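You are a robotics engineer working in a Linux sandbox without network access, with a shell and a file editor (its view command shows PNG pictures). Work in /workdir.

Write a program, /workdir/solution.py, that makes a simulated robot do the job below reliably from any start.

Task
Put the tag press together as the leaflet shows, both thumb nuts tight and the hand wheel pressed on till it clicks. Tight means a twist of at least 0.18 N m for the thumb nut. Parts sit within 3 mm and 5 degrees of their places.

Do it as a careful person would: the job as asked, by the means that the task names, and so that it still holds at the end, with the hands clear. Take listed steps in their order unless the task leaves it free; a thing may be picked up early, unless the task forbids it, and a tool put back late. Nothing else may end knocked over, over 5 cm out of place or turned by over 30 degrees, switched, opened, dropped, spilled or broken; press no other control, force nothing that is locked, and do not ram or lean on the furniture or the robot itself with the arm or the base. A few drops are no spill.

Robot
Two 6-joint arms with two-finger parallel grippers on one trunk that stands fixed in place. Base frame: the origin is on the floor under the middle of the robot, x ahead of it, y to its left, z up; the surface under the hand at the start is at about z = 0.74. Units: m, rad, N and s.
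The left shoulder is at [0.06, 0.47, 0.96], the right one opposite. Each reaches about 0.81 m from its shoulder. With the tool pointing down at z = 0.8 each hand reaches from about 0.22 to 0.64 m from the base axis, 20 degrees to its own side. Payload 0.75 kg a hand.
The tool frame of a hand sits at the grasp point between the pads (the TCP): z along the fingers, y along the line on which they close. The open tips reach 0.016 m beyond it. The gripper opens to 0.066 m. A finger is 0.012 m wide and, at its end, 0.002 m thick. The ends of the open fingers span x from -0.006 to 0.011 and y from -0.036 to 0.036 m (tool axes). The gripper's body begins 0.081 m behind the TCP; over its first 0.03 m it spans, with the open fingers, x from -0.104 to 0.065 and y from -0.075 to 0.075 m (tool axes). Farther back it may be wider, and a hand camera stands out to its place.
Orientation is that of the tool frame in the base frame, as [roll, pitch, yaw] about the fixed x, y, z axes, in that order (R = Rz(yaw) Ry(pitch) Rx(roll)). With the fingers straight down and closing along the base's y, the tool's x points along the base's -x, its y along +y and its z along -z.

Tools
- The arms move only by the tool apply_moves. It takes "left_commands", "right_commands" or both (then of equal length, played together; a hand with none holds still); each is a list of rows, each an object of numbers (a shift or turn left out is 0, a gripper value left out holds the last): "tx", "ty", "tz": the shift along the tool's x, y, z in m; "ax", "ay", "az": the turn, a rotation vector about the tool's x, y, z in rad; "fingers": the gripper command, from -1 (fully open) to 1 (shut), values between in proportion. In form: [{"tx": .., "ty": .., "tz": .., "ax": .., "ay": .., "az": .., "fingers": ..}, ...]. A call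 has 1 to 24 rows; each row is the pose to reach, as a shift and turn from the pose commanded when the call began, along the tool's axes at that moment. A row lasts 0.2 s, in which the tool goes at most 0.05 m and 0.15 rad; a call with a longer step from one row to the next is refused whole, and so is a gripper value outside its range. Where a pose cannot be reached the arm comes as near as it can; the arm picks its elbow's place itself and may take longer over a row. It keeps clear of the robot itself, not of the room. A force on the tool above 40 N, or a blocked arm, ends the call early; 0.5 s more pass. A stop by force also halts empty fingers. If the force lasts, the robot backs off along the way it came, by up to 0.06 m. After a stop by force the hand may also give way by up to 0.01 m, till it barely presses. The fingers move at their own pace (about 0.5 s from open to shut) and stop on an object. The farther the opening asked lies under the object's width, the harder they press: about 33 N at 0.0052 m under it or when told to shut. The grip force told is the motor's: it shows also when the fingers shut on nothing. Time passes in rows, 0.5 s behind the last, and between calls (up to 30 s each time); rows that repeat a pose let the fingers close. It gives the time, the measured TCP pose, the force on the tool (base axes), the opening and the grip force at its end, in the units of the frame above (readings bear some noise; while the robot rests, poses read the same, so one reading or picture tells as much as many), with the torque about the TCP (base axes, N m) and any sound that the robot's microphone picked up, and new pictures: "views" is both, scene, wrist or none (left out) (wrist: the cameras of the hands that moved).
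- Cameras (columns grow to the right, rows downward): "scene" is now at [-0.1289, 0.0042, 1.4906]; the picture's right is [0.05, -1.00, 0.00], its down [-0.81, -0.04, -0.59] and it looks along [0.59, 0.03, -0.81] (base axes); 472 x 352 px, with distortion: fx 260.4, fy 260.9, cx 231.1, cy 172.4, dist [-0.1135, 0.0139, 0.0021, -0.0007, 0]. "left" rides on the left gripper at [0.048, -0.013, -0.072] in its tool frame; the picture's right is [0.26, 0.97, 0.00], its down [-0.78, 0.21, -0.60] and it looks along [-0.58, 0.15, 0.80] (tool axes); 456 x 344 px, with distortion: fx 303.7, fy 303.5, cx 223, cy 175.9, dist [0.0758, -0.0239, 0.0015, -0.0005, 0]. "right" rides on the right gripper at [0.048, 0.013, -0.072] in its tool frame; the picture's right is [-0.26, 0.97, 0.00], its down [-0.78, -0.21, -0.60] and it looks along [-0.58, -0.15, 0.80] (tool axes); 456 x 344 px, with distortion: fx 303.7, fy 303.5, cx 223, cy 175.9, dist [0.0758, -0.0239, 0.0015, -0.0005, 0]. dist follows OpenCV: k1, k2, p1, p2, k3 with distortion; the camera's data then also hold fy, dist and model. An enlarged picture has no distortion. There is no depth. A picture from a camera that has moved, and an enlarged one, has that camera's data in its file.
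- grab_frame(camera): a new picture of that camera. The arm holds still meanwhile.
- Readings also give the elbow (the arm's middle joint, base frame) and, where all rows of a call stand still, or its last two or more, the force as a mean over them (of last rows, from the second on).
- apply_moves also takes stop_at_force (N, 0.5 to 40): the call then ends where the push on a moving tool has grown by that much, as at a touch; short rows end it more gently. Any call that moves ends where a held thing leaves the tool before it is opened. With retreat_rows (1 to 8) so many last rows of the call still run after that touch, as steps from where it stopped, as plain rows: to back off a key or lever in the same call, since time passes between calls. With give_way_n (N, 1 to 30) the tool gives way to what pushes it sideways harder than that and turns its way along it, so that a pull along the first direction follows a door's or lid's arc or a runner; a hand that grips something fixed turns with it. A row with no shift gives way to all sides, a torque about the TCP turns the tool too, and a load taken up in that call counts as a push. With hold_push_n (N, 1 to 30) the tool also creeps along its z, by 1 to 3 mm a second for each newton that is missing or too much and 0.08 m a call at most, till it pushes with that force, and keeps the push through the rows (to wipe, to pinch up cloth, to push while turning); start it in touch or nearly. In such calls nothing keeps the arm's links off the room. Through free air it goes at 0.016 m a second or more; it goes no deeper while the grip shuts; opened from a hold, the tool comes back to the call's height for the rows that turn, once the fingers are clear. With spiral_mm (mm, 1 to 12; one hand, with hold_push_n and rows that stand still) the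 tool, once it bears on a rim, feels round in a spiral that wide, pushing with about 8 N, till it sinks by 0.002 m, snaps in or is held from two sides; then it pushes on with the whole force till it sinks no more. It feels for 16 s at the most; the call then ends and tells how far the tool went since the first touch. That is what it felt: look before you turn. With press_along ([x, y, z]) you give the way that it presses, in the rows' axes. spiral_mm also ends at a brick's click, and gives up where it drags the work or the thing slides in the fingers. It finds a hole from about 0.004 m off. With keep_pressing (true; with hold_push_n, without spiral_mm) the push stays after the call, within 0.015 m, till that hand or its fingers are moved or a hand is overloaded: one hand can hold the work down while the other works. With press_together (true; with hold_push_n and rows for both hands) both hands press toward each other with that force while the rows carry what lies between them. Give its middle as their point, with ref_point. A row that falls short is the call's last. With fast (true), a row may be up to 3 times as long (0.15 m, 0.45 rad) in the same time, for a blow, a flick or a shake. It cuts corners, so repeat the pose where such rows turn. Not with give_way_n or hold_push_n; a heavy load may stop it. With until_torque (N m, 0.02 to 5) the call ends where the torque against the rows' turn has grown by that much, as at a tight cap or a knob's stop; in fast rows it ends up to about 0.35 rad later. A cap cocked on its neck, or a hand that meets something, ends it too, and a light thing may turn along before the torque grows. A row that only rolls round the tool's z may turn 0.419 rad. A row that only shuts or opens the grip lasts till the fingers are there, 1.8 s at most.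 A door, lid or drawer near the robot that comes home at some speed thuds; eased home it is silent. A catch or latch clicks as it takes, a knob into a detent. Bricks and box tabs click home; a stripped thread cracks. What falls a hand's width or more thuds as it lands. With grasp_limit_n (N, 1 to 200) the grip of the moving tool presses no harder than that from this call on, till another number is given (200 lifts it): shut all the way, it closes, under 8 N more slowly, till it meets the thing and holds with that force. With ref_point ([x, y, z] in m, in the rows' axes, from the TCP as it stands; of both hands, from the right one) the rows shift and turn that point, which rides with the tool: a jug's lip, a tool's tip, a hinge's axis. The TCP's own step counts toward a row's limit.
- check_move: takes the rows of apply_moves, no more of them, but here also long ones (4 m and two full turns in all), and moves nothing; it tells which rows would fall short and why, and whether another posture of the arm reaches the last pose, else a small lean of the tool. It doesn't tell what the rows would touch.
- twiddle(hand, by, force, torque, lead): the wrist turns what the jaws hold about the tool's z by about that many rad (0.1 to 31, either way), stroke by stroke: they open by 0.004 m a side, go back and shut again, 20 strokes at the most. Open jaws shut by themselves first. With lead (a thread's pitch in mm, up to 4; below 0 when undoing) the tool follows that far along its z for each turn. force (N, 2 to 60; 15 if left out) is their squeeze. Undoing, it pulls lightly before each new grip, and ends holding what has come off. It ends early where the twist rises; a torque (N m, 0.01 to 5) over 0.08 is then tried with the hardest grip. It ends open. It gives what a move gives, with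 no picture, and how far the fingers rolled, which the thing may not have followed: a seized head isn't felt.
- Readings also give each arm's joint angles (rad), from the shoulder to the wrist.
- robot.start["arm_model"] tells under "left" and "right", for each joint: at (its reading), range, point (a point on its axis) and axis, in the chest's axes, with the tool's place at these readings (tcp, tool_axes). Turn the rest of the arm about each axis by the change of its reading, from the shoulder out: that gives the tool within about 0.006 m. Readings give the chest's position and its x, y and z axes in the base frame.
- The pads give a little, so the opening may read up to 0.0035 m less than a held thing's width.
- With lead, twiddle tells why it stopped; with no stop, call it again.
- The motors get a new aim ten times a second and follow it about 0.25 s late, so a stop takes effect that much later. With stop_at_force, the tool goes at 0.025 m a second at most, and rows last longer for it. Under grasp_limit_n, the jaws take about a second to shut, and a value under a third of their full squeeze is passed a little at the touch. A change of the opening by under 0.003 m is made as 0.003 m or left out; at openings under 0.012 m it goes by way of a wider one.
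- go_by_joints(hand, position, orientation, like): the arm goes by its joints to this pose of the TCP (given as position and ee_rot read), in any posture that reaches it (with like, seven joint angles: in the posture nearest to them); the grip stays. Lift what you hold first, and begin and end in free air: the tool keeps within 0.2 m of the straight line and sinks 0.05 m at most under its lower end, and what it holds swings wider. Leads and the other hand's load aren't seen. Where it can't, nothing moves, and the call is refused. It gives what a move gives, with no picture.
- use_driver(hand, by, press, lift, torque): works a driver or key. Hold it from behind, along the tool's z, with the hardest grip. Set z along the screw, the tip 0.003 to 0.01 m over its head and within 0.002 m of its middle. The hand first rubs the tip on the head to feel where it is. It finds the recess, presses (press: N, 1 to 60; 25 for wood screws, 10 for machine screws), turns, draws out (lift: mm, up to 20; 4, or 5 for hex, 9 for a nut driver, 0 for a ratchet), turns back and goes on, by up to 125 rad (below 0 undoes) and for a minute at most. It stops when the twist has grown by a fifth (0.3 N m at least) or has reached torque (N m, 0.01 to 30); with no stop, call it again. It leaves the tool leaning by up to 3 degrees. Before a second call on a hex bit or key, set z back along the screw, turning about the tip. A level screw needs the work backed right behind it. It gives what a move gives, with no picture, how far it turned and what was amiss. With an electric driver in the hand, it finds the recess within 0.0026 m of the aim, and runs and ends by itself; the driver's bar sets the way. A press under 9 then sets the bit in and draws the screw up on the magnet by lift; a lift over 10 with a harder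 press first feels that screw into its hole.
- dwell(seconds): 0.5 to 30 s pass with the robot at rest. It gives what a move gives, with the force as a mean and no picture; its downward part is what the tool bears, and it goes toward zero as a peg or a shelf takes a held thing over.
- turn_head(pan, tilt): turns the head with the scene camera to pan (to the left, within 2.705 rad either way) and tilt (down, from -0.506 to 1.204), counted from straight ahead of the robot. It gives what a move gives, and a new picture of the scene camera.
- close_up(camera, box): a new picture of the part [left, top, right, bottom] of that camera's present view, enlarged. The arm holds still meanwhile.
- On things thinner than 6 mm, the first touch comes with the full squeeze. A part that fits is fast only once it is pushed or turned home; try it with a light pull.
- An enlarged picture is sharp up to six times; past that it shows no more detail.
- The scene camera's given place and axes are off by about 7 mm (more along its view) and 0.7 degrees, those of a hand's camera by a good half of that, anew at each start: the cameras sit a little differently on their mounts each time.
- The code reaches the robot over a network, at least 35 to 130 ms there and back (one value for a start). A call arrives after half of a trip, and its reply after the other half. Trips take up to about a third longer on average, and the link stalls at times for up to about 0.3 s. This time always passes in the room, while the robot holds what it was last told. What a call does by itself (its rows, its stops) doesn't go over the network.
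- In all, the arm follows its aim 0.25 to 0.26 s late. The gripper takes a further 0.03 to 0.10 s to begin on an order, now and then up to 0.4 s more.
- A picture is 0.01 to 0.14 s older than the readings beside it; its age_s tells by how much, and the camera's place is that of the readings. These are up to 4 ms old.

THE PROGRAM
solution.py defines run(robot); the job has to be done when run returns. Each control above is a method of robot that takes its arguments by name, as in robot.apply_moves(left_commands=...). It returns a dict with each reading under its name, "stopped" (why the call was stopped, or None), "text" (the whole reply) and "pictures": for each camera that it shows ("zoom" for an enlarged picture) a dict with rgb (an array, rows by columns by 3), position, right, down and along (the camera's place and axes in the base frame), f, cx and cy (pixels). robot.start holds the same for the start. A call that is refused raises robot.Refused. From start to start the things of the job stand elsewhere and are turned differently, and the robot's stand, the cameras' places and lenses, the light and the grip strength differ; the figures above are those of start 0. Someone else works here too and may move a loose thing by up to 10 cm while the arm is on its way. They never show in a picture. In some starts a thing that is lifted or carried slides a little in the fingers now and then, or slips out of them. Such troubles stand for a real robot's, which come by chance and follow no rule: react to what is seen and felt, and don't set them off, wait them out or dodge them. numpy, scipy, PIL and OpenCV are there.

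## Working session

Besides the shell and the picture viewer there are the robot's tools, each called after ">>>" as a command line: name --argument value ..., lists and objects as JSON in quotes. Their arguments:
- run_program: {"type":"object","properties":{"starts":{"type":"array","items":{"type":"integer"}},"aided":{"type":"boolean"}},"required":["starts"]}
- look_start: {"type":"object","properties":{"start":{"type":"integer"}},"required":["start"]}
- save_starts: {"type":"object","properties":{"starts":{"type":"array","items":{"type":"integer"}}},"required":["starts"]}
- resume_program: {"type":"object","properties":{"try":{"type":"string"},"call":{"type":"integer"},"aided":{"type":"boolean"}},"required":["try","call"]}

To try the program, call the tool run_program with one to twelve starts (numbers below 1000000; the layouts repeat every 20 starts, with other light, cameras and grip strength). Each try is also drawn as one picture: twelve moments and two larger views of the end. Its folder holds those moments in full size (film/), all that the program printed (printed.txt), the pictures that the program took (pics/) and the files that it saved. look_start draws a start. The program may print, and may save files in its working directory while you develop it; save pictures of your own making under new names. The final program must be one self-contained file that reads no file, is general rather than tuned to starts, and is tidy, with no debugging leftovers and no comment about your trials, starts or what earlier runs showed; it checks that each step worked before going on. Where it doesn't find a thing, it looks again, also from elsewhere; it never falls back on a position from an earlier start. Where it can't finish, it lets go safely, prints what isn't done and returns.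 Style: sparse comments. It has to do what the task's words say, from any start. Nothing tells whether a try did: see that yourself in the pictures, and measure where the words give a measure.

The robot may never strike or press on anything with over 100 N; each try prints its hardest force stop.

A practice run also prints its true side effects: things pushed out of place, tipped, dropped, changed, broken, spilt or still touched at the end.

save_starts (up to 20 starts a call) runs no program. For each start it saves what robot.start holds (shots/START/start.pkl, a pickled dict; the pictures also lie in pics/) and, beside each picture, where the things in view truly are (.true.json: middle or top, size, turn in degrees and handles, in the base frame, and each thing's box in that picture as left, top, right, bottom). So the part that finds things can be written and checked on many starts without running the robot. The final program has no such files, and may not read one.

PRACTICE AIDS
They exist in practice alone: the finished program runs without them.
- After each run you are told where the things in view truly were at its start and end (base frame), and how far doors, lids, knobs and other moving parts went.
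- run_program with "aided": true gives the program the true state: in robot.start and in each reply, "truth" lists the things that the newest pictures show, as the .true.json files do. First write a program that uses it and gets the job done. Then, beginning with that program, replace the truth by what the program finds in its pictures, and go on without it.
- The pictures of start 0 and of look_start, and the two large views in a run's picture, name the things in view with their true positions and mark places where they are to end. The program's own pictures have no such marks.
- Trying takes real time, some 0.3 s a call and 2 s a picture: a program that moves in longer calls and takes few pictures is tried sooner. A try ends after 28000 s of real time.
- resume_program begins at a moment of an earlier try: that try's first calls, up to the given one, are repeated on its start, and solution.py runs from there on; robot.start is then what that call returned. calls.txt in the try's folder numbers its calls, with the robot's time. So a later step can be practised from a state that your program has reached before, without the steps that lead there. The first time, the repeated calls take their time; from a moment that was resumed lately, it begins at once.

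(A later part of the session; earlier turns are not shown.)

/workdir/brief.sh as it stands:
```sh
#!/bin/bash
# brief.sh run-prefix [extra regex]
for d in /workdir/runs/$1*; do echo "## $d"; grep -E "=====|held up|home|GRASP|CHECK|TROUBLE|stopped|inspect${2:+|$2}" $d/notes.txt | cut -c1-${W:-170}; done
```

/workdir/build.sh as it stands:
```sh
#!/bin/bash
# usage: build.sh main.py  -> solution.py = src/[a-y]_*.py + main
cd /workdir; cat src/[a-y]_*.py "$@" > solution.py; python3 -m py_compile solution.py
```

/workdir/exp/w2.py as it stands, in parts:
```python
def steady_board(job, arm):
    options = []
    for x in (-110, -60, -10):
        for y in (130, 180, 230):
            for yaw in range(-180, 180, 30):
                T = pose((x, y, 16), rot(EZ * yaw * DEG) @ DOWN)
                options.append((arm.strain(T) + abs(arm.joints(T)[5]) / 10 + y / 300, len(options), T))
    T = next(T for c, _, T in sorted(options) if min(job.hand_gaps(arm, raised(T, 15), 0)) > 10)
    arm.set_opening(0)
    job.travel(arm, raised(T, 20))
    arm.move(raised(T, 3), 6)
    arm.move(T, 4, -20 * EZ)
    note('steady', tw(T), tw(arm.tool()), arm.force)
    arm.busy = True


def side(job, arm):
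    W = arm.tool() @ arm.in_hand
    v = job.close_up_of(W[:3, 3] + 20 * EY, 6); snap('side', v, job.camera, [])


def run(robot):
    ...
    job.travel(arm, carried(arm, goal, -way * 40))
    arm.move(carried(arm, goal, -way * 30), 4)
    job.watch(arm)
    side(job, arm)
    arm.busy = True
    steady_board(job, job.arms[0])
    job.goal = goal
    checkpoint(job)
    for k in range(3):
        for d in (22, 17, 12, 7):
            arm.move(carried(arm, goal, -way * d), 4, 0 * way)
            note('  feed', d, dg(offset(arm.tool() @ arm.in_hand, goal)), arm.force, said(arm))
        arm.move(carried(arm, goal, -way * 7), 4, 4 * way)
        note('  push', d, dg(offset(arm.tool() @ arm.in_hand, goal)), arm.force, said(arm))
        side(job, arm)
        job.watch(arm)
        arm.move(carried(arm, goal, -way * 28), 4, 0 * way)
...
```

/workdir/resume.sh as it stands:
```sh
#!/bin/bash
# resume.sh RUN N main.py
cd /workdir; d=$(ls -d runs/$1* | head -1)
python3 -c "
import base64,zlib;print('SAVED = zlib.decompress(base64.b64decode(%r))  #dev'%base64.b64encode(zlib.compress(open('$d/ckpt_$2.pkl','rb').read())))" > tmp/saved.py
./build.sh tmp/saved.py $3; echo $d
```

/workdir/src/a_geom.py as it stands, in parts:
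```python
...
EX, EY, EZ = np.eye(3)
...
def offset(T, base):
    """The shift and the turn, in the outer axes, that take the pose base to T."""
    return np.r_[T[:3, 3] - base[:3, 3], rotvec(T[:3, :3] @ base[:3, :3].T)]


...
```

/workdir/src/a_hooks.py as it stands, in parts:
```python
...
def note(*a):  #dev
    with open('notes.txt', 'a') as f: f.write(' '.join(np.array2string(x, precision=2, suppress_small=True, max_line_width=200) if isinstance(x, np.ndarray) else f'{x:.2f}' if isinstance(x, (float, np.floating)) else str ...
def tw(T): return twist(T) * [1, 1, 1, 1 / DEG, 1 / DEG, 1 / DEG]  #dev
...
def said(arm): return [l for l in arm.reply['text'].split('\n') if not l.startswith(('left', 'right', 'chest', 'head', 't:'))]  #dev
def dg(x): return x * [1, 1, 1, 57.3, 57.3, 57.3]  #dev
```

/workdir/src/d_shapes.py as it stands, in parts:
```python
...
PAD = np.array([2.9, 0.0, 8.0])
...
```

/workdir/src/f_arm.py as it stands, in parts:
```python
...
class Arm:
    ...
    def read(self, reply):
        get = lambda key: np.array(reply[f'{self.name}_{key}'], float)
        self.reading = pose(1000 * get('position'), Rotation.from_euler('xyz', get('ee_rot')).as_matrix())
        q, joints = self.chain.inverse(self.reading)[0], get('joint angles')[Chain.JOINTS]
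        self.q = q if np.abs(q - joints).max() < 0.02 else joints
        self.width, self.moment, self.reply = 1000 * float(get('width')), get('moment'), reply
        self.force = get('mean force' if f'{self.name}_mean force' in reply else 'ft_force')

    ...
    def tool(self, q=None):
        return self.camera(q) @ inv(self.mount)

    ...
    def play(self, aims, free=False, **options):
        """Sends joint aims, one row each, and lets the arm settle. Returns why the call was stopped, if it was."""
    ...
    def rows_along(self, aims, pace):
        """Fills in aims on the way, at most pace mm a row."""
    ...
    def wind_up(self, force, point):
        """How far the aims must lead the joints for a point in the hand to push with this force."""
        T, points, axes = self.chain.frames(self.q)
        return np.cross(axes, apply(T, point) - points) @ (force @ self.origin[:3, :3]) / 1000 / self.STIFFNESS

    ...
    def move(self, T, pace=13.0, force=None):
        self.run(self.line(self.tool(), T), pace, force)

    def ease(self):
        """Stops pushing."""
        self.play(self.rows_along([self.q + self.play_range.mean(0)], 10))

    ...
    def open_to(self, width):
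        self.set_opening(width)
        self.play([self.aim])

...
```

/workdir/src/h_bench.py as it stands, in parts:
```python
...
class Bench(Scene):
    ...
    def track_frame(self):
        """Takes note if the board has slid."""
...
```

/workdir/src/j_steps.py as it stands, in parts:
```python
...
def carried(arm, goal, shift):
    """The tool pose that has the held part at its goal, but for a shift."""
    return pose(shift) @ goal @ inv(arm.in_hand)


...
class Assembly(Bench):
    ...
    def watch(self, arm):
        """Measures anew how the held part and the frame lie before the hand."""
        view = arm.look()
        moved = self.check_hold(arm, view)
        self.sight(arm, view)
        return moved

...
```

View /workdir/tmp/a.png

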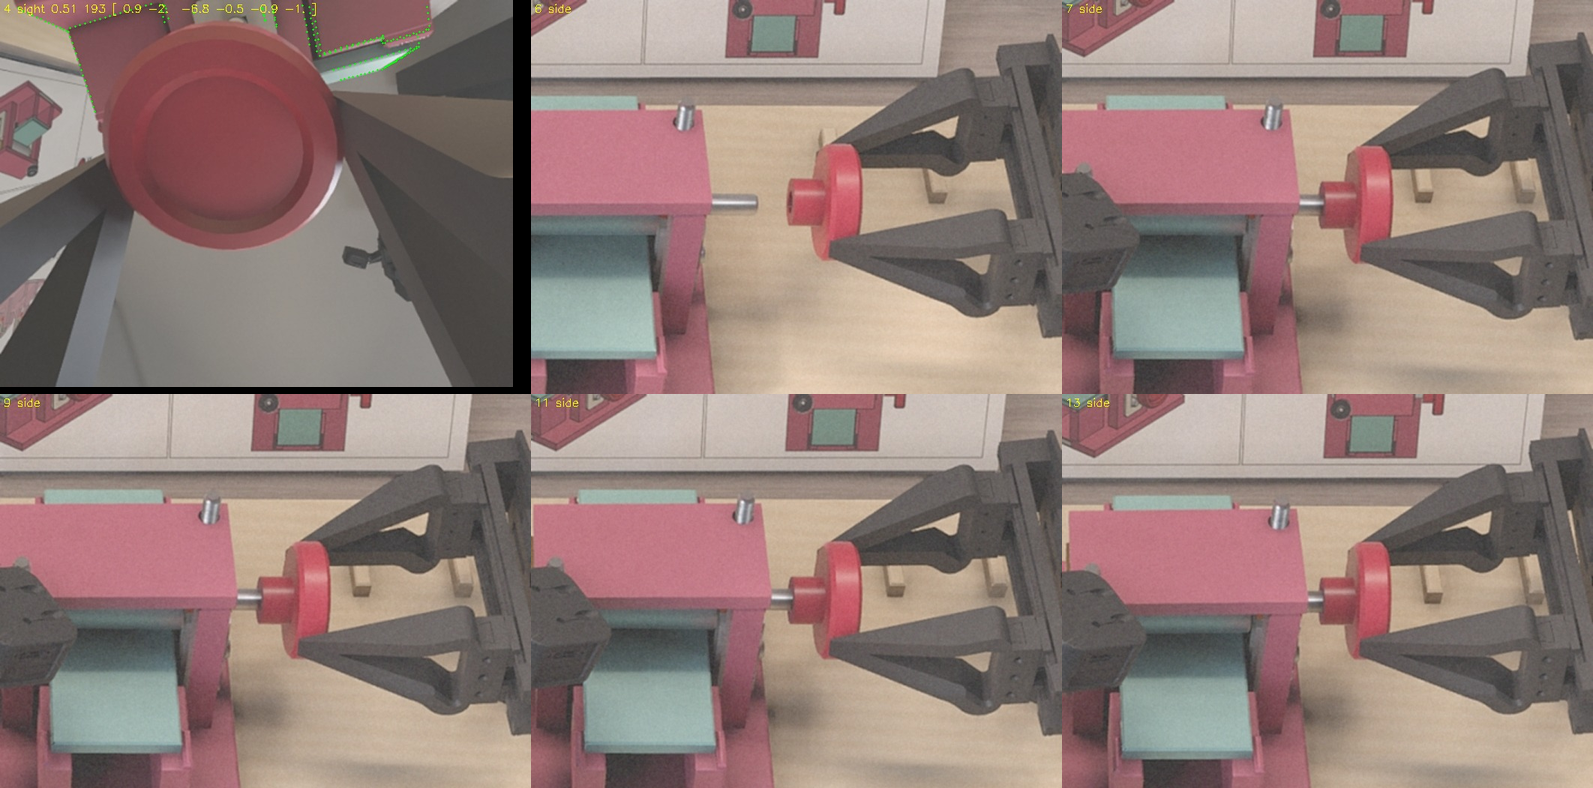

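```bash
cd /workdir && python3 - <<'E'
s=open('exp/w2.py').read()
s=s.replace("""    arm.move(T, 4, -20 * EZ)
    note('steady', tw(T), tw(arm.tool()), arm.force)
""","""    note('steady', tw(T), tw(arm.tool()), arm.force)
    arm.move(T, 4, -8 * EZ)
    note('steady', tw(T), tw(arm.tool()), arm.force)
    for _ in range(2):
        arm.play(arm.rows_along([arm.aim + arm.wind_up(-0.8 * (26 - arm.force[2]) * EZ, PAD)], 3))
        note('steady', tw(T), tw(arm.tool()), arm.force)
""")
i=s.index("    for k in range(3):")
s=s[:i]+'''    for d in (22, 17, 12, 7, 3):
        arm.move(carried(arm, goal, -way * d), 4, 0 * way)
        note('  feed', d, dg(offset(arm.tool() @ arm.in_hand, goal)), arm.force, said(arm))
    for F in range(4, 40, 3):
        W = arm.tool() @ arm.in_hand
        d = (goal - W)[1, 3]
        arm.move(carried(arm, goal, -way * d), 3, F * way)
        note('  push', F, dg(offset(arm.tool() @ arm.in_hand, goal)), arm.force, job.arms[0].force, arm.reply['left_mean force'], arm.reply['left_position'], said(arm), arm.width)
        if F % 2: side(job, arm)
        if arm.force[1] < -33: break
    job.watch(arm)
    arm.ease()
    note('  eased', dg(offset(arm.tool() @ arm.in_hand, goal)), arm.force)
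    arm.move(arm.tool(), 3, -6 * way)
    note('  pulled', dg(offset(arm.tool() @ arm.in_hand, goal)), arm.force)
    arm.ease()
    arm.open_to(66)
    side(job, arm)
    job.track_frame()
'''
open('exp/w3.py','w').write(s)
E
./resume.sh 016_start1 390 exp/w3.py
```

```text
runs/016_start1
```

>>> resume_program --try "016_start1" --call 390

```text
start 1: the program crashed; ended at 684 s after 48 calls; force stops 0; side effects: tag press board is still touched; tp wheel is still touched; picture: runs/024_start1/film.png
truly, at the start (base frame, m): forked bearing middle [0.366, 0.05, 0.772], turned 28.0 degrees; brass pressure block middle [0.474, -0.292, 0.755], turned 138.0 degrees; forked bearing middle [0.344, 0.156, 0.772], turned 52.0 degrees; brass pressure block middle [0.384, -0.317, 0.755], turned -168.0 degrees; black roller middle [0.415, 0.115, 0.76], turned 0.0 degrees; steel roller middle [0.475, 0.105, 0.76], turned 1.0 degrees; press bed plate middle [0.54, 0.122, 0.76], turned 0.0 degrees; press bridge middle [0.538, -0.22, 0.76], turned -90.0 degrees; thumb nut middle [0.317, -0.298, 0.754], turned 127.0 degrees; thumb nut middle [0.325, -0.232, 0.754], turned 172.0 degrees; hand wheel middle [0.317, -0.108, 0.76], turned -110.0 degrees; tag press frame middle [0.45, -0.06, 0.807], turned -90.0 degrees; tag press board middle [0.44, -0.06, 0.748], turned -90.0 degrees; tea towel middle [0.643, 0.377, 0.762], its own corners [[0.779, 0.391, 0.741], [0.659, 0.439, 0.741], [0.516, 0.293, 0.741], [0.623, 0.431, 0.77]], 20% lying open; tag press leaflet middle [0.702, -0.048, 0.873], turned -90.0 degrees
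truly, at the end (base frame, m): forked bearing middle [0.435, -0.036, 0.796], turned -86.0 degrees; black roller middle [0.432, 0.007, 0.785], turned -176.0 degrees; steel roller middle [0.434, -0.002, 0.822], turned 0.0 degrees; press bed plate middle [0.437, 0.008, 0.803], turned 94.0 degrees; press bridge middle [0.433, 0.007, 0.851], turned -86.0 degrees; thumb nut middle [0.318, -0.296, 0.754], turned 127.0 degrees; thumb nut middle [0.326, -0.23, 0.754], turned 172.0 degrees; hand wheel middle [0.438, -0.07, 0.824], turned 4.0 degrees; tag press board middle [0.441, -0.058, 0.748], turned -90.0 degrees; tag press frame middle [0.433, 0.007, 0.807], turned -86.0 degrees; tag press leaflet middle [0.702, -0.048, 0.873], turned -90.0 degrees; tea towel middle [0.643, 0.377, 0.762], its own corners [[0.779, 0.391, 0.741], [0.659, 0.439, 0.741], [0.516, 0.293, 0.741], [0.623, 0.431, 0.77]], 20% lying open
Traceback (most recent call last):
  File "solution.py", line 1664, in run
    arm.move(carried(arm, goal, -way * d), 3, F * way)
    ~~~~~~~~^^^^^^^^^^^^^^^^^^^^^^^^^^^^^^^^^^^^^^^^^^
  File "solution.py", line 940, in move
    self.run(self.line(self.tool(), T), pace, force)
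    ~~~~~~~~^^^^^^^^^^^^^^^^^^^^^^^^^^^^^^^^^^^^^^^^
  File "solution.py", line 934, in run
    raise Trouble(f'the {self.name} arm was stopped: {stopped}')
<run_path>.Trouble: the right arm was stopped: stopped in row 10 (right hand): the arm was blocked; the commanded pose is now the measured one
```

```bash
cd /workdir && tail -n +14 runs/024*/notes.txt | cut -c1-330; cat runs/024*/printed.txt | tail -5
```

```text
travel right [   0.01 -134.64   79.35  -73.72   73.36   66.65] height 0
  [s005_hold] 0.55 0.56 415 [ 0.  -0.  -0.1  0.1 -0.2  0. ]
  [s006_side] 
travel left [-110.    130.     36.     90.    155.88    0.  ] height 0
steady [-110.    130.     16.     90.    155.88    0.  ] [-110.27  128.77   18.06  -90.67 -155.44    0.11] [-4.57  5.58  3.  ]
steady [-110.    130.     16.     90.    155.88    0.  ] [-109.28  128.15   15.89   89.69  155.54   -0.23] [ 2.09 -3.89 17.26]
steady [-110.    130.     16.     90.    155.88    0.  ] [-109.29  128.15   15.68   89.67  155.48   -0.4 ] [-1.41  1.53 28.78]
steady [-110.    130.     16.     90.    155.88    0.  ] [-109.29  128.15   15.68   89.67  155.48   -0.4 ] [ 0.44 -1.18 25.37]
CHECKPOINT 417 t 652.10 cpu 5.34 23:42:22
  feed 22 [  1.69 -23.74  -0.57  -0.14  -0.07  -0.19] [ 2.28 -0.07 -6.82] []
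  feed 17 [ -0.29 -17.31  -0.74  -0.14  -0.06  -0.13] [-1.01 -1.49 -5.23] []
  feed 12 [  2.18 -14.84  -0.38  -0.18  -0.42  -0.01] [-5.11 -2.99  4.66] []
  feed 7 [  2.43 -13.36  -0.48  -0.18  -0.37  -0.18] [-2.1  -5.76  3.85] []
  feed 3 [  2.63 -13.27  -0.68  -0.19  -0.14  -0.29] [-10.57 -10.39   8.  ] []
  push 4 [-1.34 -8.77  0.26 -0.01 -0.13  0.16] [ 8.85  2.24 -8.58] [ 0.44 -1.18 25.37] [-1.09, 0.75, 25.19] [0.3378, 0.0627, 0.7626] [] 52.60
  push 7 [-1.32 -3.97  1.04  0.23 -0.48  0.28] [-3.16 -4.39  3.03] [ 0.44 -1.18 25.37] [-1.08, 0.73, 25.23] [0.3378, 0.0627, 0.7625] [] 52.60
  [s007_side] 
  push 10 [-0.16 -0.87  0.19  0.19 -0.54  0.4 ] [ -5.53 -11.01   3.57] [ 0.44 -1.18 25.37] [-0.75, 0.4, 25.27] [0.3378, 0.0629, 0.7625] [] 52.60
  push 13 [-0.24 -0.51  0.22 -0.12 -0.18 -0.06] [  7.79 -10.76  -8.58] [ 0.44 -1.18 25.37] [-0.51, 0.43, 25.83] [0.3378, 0.063, 0.7625] [] 52.60
  [s008_side] 
  push 16 [ 0.39  0.8   1.41  0.24 -0.27  0.16] [ -7.23 -19.03   4.74] [ 0.44 -1.18 25.37] [-0.47, 0.32, 25.43] [0.3379, 0.0631, 0.7627] [] 52.60
  push 19 [ 0.31  2.    1.53  0.3  -0.21  0.17] [  2.91 -18.28   0.4 ] [ 0.44 -1.18 25.37] [-0.41, 0.31, 26.21] [0.3379, 0.0632, 0.7627] ['heard: snap'] 52.60
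  [s009_side] 
  push 22 [-0.47  3.01  1.53  0.41  0.04  0.1 ] [  1.07 -21.76  -0.46] [ 0.44 -1.18 25.37] [-0.45, 0.45, 26.25] [0.3379, 0.0634, 0.7626] [] 52.60
  push 25 [-7.33 20.99  3.39  0.44 -0.11  1.03] [  3.03 -13.14  -5.21] [ 0.44 -1.18 25.37] [-0.55, 0.63, 26.11] [0.3378, 0.0634, 0.7627] [] 52.60
  [s010_side] 
  push 28 [-10.92  40.53   7.5    0.77  -0.87   2.1 ] [ -4.9  -21.41   5.04] [ 0.44 -1.18 25.37] [-0.29, 0.9, 26.16] [0.3378, 0.0638, 0.7626] [] 52.60
  push 31 [-15.33  66.36   7.22   1.01  -0.94   2.52] [ -2.64 -18.7    1.64] [ 0.44 -1.18 25.37] [-1.19, 1.49, 26.76] [0.3378, 0.064, 0.7626] [] 52.60
  [s011_side] 
stopped right stopped in row 10 (right hand): the arm was blocked; the commanded pose is now the measured one
    self.run(self.line(self.tool(), T), pace, force)
    ~~~~~~~~^^^^^^^^^^^^^^^^^^^^^^^^^^^^^^^^^^^^^^^^
  File "solution.py", line 934, in run
    raise Trouble(f'the {self.name} arm was stopped: {stopped}')
<run_path>.Trouble: the right arm was stopped: stopped in row 10 (right hand): the arm was blocked; the commanded pose is now the measured one
```

```bash
cd /workdir; for r in 016_start1 016_start4 021_start1 023_start1; do grep CHECKPOINT runs/$r/notes.txt | sed "s/^/$r /"; done; ls -la --time-style=full-iso runs/024*/ | awk '{print $7,$9}' | sort | tail -22; nproc; uptime; ps aux --sort=-%cpu | head -5 | cut -c1-150
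```

```text
016_start1 CHECKPOINT 7 t 7.50 cpu 19.30
016_start1 CHECKPOINT 58 t 109.10 cpu 26.72
016_start1 CHECKPOINT 117 t 206.60 cpu 33.72
016_start1 CHECKPOINT 168 t 281.80 cpu 42.85
016_start1 CHECKPOINT 206 t 341.90 cpu 47.07
016_start1 CHECKPOINT 242 t 393.10 cpu 51.87
016_start1 CHECKPOINT 317 t 502.90 cpu 60.19
016_start1 CHECKPOINT 357 t 555.90 cpu 64.31
016_start1 CHECKPOINT 390 t 602.60 cpu 67.33
016_start4 CHECKPOINT 7 t 7.90 cpu 14.72
016_start4 CHECKPOINT 55 t 99.90 cpu 21.64
016_start4 CHECKPOINT 95 t 153.10 cpu 25.16
016_start4 CHECKPOINT 134 t 207.30 cpu 30.18
016_start4 CHECKPOINT 229 t 341.90 cpu 36.09
021_start1 CHECKPOINT 443 t 695.40 cpu 5.55
021_start1 CHECKPOINT 508 t 950.40 cpu 8.13
023_start1 CHECKPOINT 415 t 650.20 cpu 5.43 23:35:40
023_start1 CHECKPOINT 443 t 692.10 cpu 6.88 23:39:11
00:00:00.000000000 calls.txt
00:00:00.000000000 film.png
23:41:07.473595692 ..
23:41:07.480751350 solution.py
23:41:15.570827337 s000_sight.jpg
23:41:16.107456420 s001_locate.jpg
23:41:18.829372887 s002_locate.jpg
23:41:31.466519396 s003_hold.jpg
23:41:47.548807129 s004_sight.jpg
23:41:53.692652553 s005_hold.jpg
23:41:54.743613655 s006_side.jpg
23:42:22.173598843 ckpt_417.pkl
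23:43:09.267259948 s007_side.jpg
23:43:30.850153036 s008_side.jpg
23:43:46.474562331 s009_side.jpg
23:44:03.268840083 s010_side.jpg
23:44:39.490706621 pics
23:44:39.505475372 s011_side.jpg
23:44:51.518522624 notes.txt
23:44:51.521605142 printed.txt
23:46:02.521608136 film
23:46:02.537608137 .
2
 23:46:53 up  3:35,  0 users,  load average: 0.00, 0.01, 0.00
USER       PID %CPU %MEM    VSZ   RSS TTY      STAT START   TIME COMMAND
root         1  0.2  0.3  65364 13368 ?        S<Ll 20:11   0:37 /process_api --firecracker-init --addr 0.0.0.0:2024 --max-ws-buffer-size 32768 --bloc
root      4514  0.1  0.0      0     0 ?        I    23:39   0:00 [kdamond.0]
root      3224  0.0  0.0      0     0 ?        I    22:31   0:00 [kworker/1:0-cgroup_free]
```

```bash
cd /workdir && grep -E "stroke|SWEEP|NUT|held up|home|more" runs/021*/notes.txt | cut -c1-250 | head -40; W=150 ./brief.sh 016 | head -120
```

```text
  held up 6.05 0
  held up 6.04 1
  held up 5.96 2
  held up 5.83 3
  held up 5.91 4
  home [-0.59 -0.29 -0.8  -0.93  0.39 -0.55]
SWEEP right 31 [ 17.2  -43.75 136.5  178.46  23.49   0.  ]
NUT [ 20.42 -42.9  122.47   0.     0.   178.74]
stroke 0 122.47 before [-0.42  0.02 -0.48] shut [-0.62 -0.03 -0.08] 26.50 end [-0.8  -0.49  0.08  0.43 -0.23 -0.1 ] [6.86 5.23 1.78] [-0.02 -0.07  0.16] 26.30 None
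stroke 1 121.43 before [-0.9   0.21 -0.5 ] shut [-0.56  0.09 -0.61] 26.80 end [-0.48 -0.38 -0.55  0.14  0.05 -0.37] [7.07 5.78 3.55] [-0.11  0.12  0.14] 26.80 None
stroke 2 120.39 before [-1.43 -1.36 -1.25] shut [-1.51  0.07 -1.13] 26.30 end [-1.17 -0.3  -0.79  0.31 -0.24 -0.21] [6.55 4.91 1.58] [-0.05 -0.09  0.14] 25.90 None
stroke 3 119.35 before [-0.08 -0.92 -0.51] shut [-0.07 -0.19 -0.6 ] 26.50 end [-0.24 -0.57 -0.41 -0.09 -0.02 -0.08] [6.39 5.14 1.8 ] [ 0.12 -0.07  0.12] 26.30 None
stroke 4 118.30 before [-1.39 -0.73 -0.04] shut [-1.43 -0.22 -0.12] 26.80 end [-1.59 -0.94  0.17 -0.08 -0.14  0.1 ] [2.62 1.03 0.33] [ 0.2  -0.25  0.11] 26.80 None
stroke 5 117.26 before [-2.09 -1.31 -0.86] shut [-2.64 -0.02 -1.03] 26.50 end [-2.7  -0.53 -0.38  0.26 -0.42  0.04] [1.47 0.   1.  ] [-0.02  0.03  0.13] 25.90 None
stroke 6 116.22 before [0.14 0.5  0.09] shut [ 0.08 -0.03 -0.02] 26.50 end [-0.34 -0.86  0.36 -0.04  0.15 -0.29] [7.59 6.08 0.24] [-0.03 -0.21  0.13] 26.30 None
stroke 7 116.00 before [-0.69 -0.72  0.78] shut [-0.48  0.05  0.78] 26.80 end [  5.37  -0.04   0.15  -0.18   0.29 178.61] [-7.5 -7.8 -0.8] [ 0.23 -0.12 -0.29] 25.90 stopped in row 11 (right hand): the torque grew by the amount asked; the commanded po
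more -106.93 [-5.09 -6.    0.11] [-0.05 -0.17  0.48] 25.90 []
more -111.06 [-0.56 -2.16 -0.09] [ 0.   -0.04  0.57] 26.30 []
more -115.07 [ 1.   -0.3   0.38] [-0.14  0.02  0.52] 26.60 []
more -119.26 [-0.23 -1.36 -0.09] [-0.11 -0.04  0.48] 26.80 []
more -123.27 [-0.35 -1.41 -0.18] [-0.14 -0.05  0.4 ] 26.80 []
more -127.16 [-5.84 -6.32  0.  ] [-0.07 -0.13  0.36] 26.80 []
more -131.23 [-6.44 -6.86  0.28] [-0.01 -0.22  0.3 ] 26.60 []
more -135.87 [-8.39 -8.19 -0.05] [ 0.16 -0.2   0.21] 26.30 []
more -139.59 [-1.11 -1.84  1.65] [-0.05  0.25  0.29] 25.90 []
more -143.26 [3.16 1.92 1.49] [-0.24  0.11  0.52] 25.90 []
more -146.87 [-0.28 -1.71  0.22] [-0.06 -0.03  0.61] 26.10 []
more -150.88 [-0.42 -1.94 -0.04] [ 0.01 -0.11  0.55] 26.50 []
NUT [ 19.64 -44.36 115.5   -0.11   0.   169.47]
## /workdir/runs/016_start1
CHECKPOINT 7 t 7.50 cpu 19.30
===== forked bearing
GRASP forked bearing miss [ 0.99  1.53 -1.92 -0.11 -0.04 -0.08] after [ 1.24  1.57 -1.63 -0.09 -0.27 -0.14] width 19.40 20.40 30.10
  home [ 0.2  -0.11  0.6   0.08  0.   -0.95]
  [s024_inspect] 0.71 135 [ 0.4 -0.2  1.2 -0.  -0.4 -0.8]
CHECKPOINT 58 t 109.10 cpu 26.72
===== forked bearing
GRASP forked bearing miss [ 0.76 -0.58 -1.19 -0.04  0.06  0.04] after [ 0.31 -0.5   1.01 -0.04 -0.18  0.05] width 19.30 20.40 30.20
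  held up 74.78 0
  home [-0.55 -0.32  0.79 -0.23 -0.32  0.36]
  [s046_inspect] 0.60 133 [-1.3 -0.2  2.4  0.2  3.1  0. ]
CHECKPOINT 117 t 206.60 cpu 33.72
===== black roller
GRASP black roller miss [ 0.8   0.1   0.24 -0.02  0.16 -0.12] after [ 1.    0.1   0.27 -0.04  0.16 -0.  ] width 27.20 28 30.10
  held up 46.34 0
  held up 6.67 0
  home [-0.17 -0.55 -0.42  0.29 -0.25  0.36]
  [s060_inspect] 0.78 85 [ 0.3 -0.4 -2.1  0.2  0.   0.1]
CHECKPOINT 168 t 281.80 cpu 42.85
===== bed plate
GRASP bed plate miss [-0.27  1.01  0.62  0.02 -0.19 -0.07] after [ 0.37 -0.39  1.14  0.2   0.02 -0.44] width 57.20 58 29.80
  home [ 3.65 -0.46 -1.41 -0.68  0.22  0.03]
  [s070_inspect] 0.81 158 [ 4.5 -0.1 -1.1  0.3  0.2 -0.2]
CHECKPOINT 206 t 341.90 cpu 47.07
===== steel roller
GRASP steel roller miss [ 1.06 -0.52 -0.15  0.01  0.05  0.04] after [ 1.46 -0.71  0.02  0.16  0.17  0.09] width 27.50 28 29.80
  home [ 0.45 -0.97 -0.52 -1.14 -0.38 -0.47]
  [s080_inspect] 0.50 148 [-0.3 -1.5 -0.2 -0.8 -0.  -0.2]
CHECKPOINT 242 t 393.10 cpu 51.87
===== brass block
GRASP brass block miss [-0.49 -2.3  -0.92  0.28 -0.13  0.05] after [-0.06 -2.81 -0.9   0.28  0.08 -0.19] width 19.60 20.40 30.30
  held up 5.37 0
  held up 7.62 1
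  held up 7.93 2
  held up 19.35 3
  held up 19.60 4
  held up 19.77 5
  held up 27.77 6
  held up 29.38 7
  held up 35.75 8
  home [ 0.12  0.16 -0.15 -0.59 -0.46 -0.11]
  [s097_inspect] 0.70 153 [ 0.  -0.1  0.1 -1.4  0.8 -0.4]
CHECKPOINT 317 t 502.90 cpu 60.19
===== brass block
GRASP brass block miss [ 0.8  -0.79  0.39 -0.03 -0.01  0.18] after [ 0.6  -0.78  0.64 -0.03 -0.13  0.19] width 19.60 20.40 30.00
  held up 18.33 0
  home [ 0.25  0.24  0.39  0.34 -0.09 -0.02]
  [s107_inspect] 0.81 144 [0.3 0.7 0.9 3.9 0.7 0. ]
CHECKPOINT 357 t 555.90 cpu 64.31
===== bridge
GRASP bridge miss [ 0.88  1.74 -0.61 -0.32  0.28  0.26] after [ 1.18  1.75 -0.06 -0.4   0.39  0.38] width 55.30 56 29.30
  home [-0.1  -0.35 -0.95  0.23  0.04  0.13]
  [s115_inspect] 0.81 120 [-0.1 -0.2 -0.7  0.4  0.1  0.3]
CHECKPOINT 390 t 602.60 cpu 67.33
## /workdir/runs/016_start4
CHECKPOINT 7 t 7.90 cpu 14.72
===== forked bearing
GRASP forked bearing miss [ 0.03  0.52  1.   -0.27  0.25  0.07] after [-0.05  0.12  1.09 -0.15  0.14  0.07] width 19.20 20.40 32.80
  home [-0.11  0.17  0.61 -0.3  -0.06 -0.01]
  [s024_inspect] 0.66 122 [0.1 0.2 1.2 0.  0.1 0.6]
CHECKPOINT 55 t 99.90 cpu 21.64
===== forked bearing
GRASP forked bearing miss [ 0.28 -0.04 -0.65  0.13  0.3  -0.21] after [ 0.6   0.03 -0.29  0.05  0.3  -0.05] width 19.20 20.40 33.20
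  home [ 0.07  0.2   0.18 -0.48  0.08  0.23]
  [s033_inspect] 0.58 135 [ 0.1  0.4  1.  -0.1 -0.2  0.1]
CHECKPOINT 95 t 153.10 cpu 25.16
===== black roller
GRASP black roller miss [-0.16  1.7   1.58 -0.26 -0.24 -0.4 ] after [-0.14  0.41  1.47  0.08 -0.18 -0.28] width 27.00 28 33.10
  home [-0.44  0.5  -1.1  -0.46  0.04  0.16]
  [s042_inspect] 0.83 78 [ 0.3  1.2 -1.4 -1.  -0.  -0. ]
CHECKPOINT 134 t 207.30 cpu 30.18
===== bed plate
GRASP bed plate miss [-0.44 -0.44  4.7   0.05  0.14  0.27] after [-0.53  0.17  5.19 -0.07  0.14  0.33] width 57.30 58 33.40
  held up 4.43 0
  held up 4.29 1
  held up 4.61 2
  held up 5.26 3
  held up 5.15 4
  held up 4.60 5
  held up 4.78 6
  held up 4.32 7
  held up 4.96 8
  held up 4.77 9
  held up 4.40 10
  held up 4.32 11
  held up 4.41 12
CHECKPOINT 229 t 341.90 cpu 36.09
```

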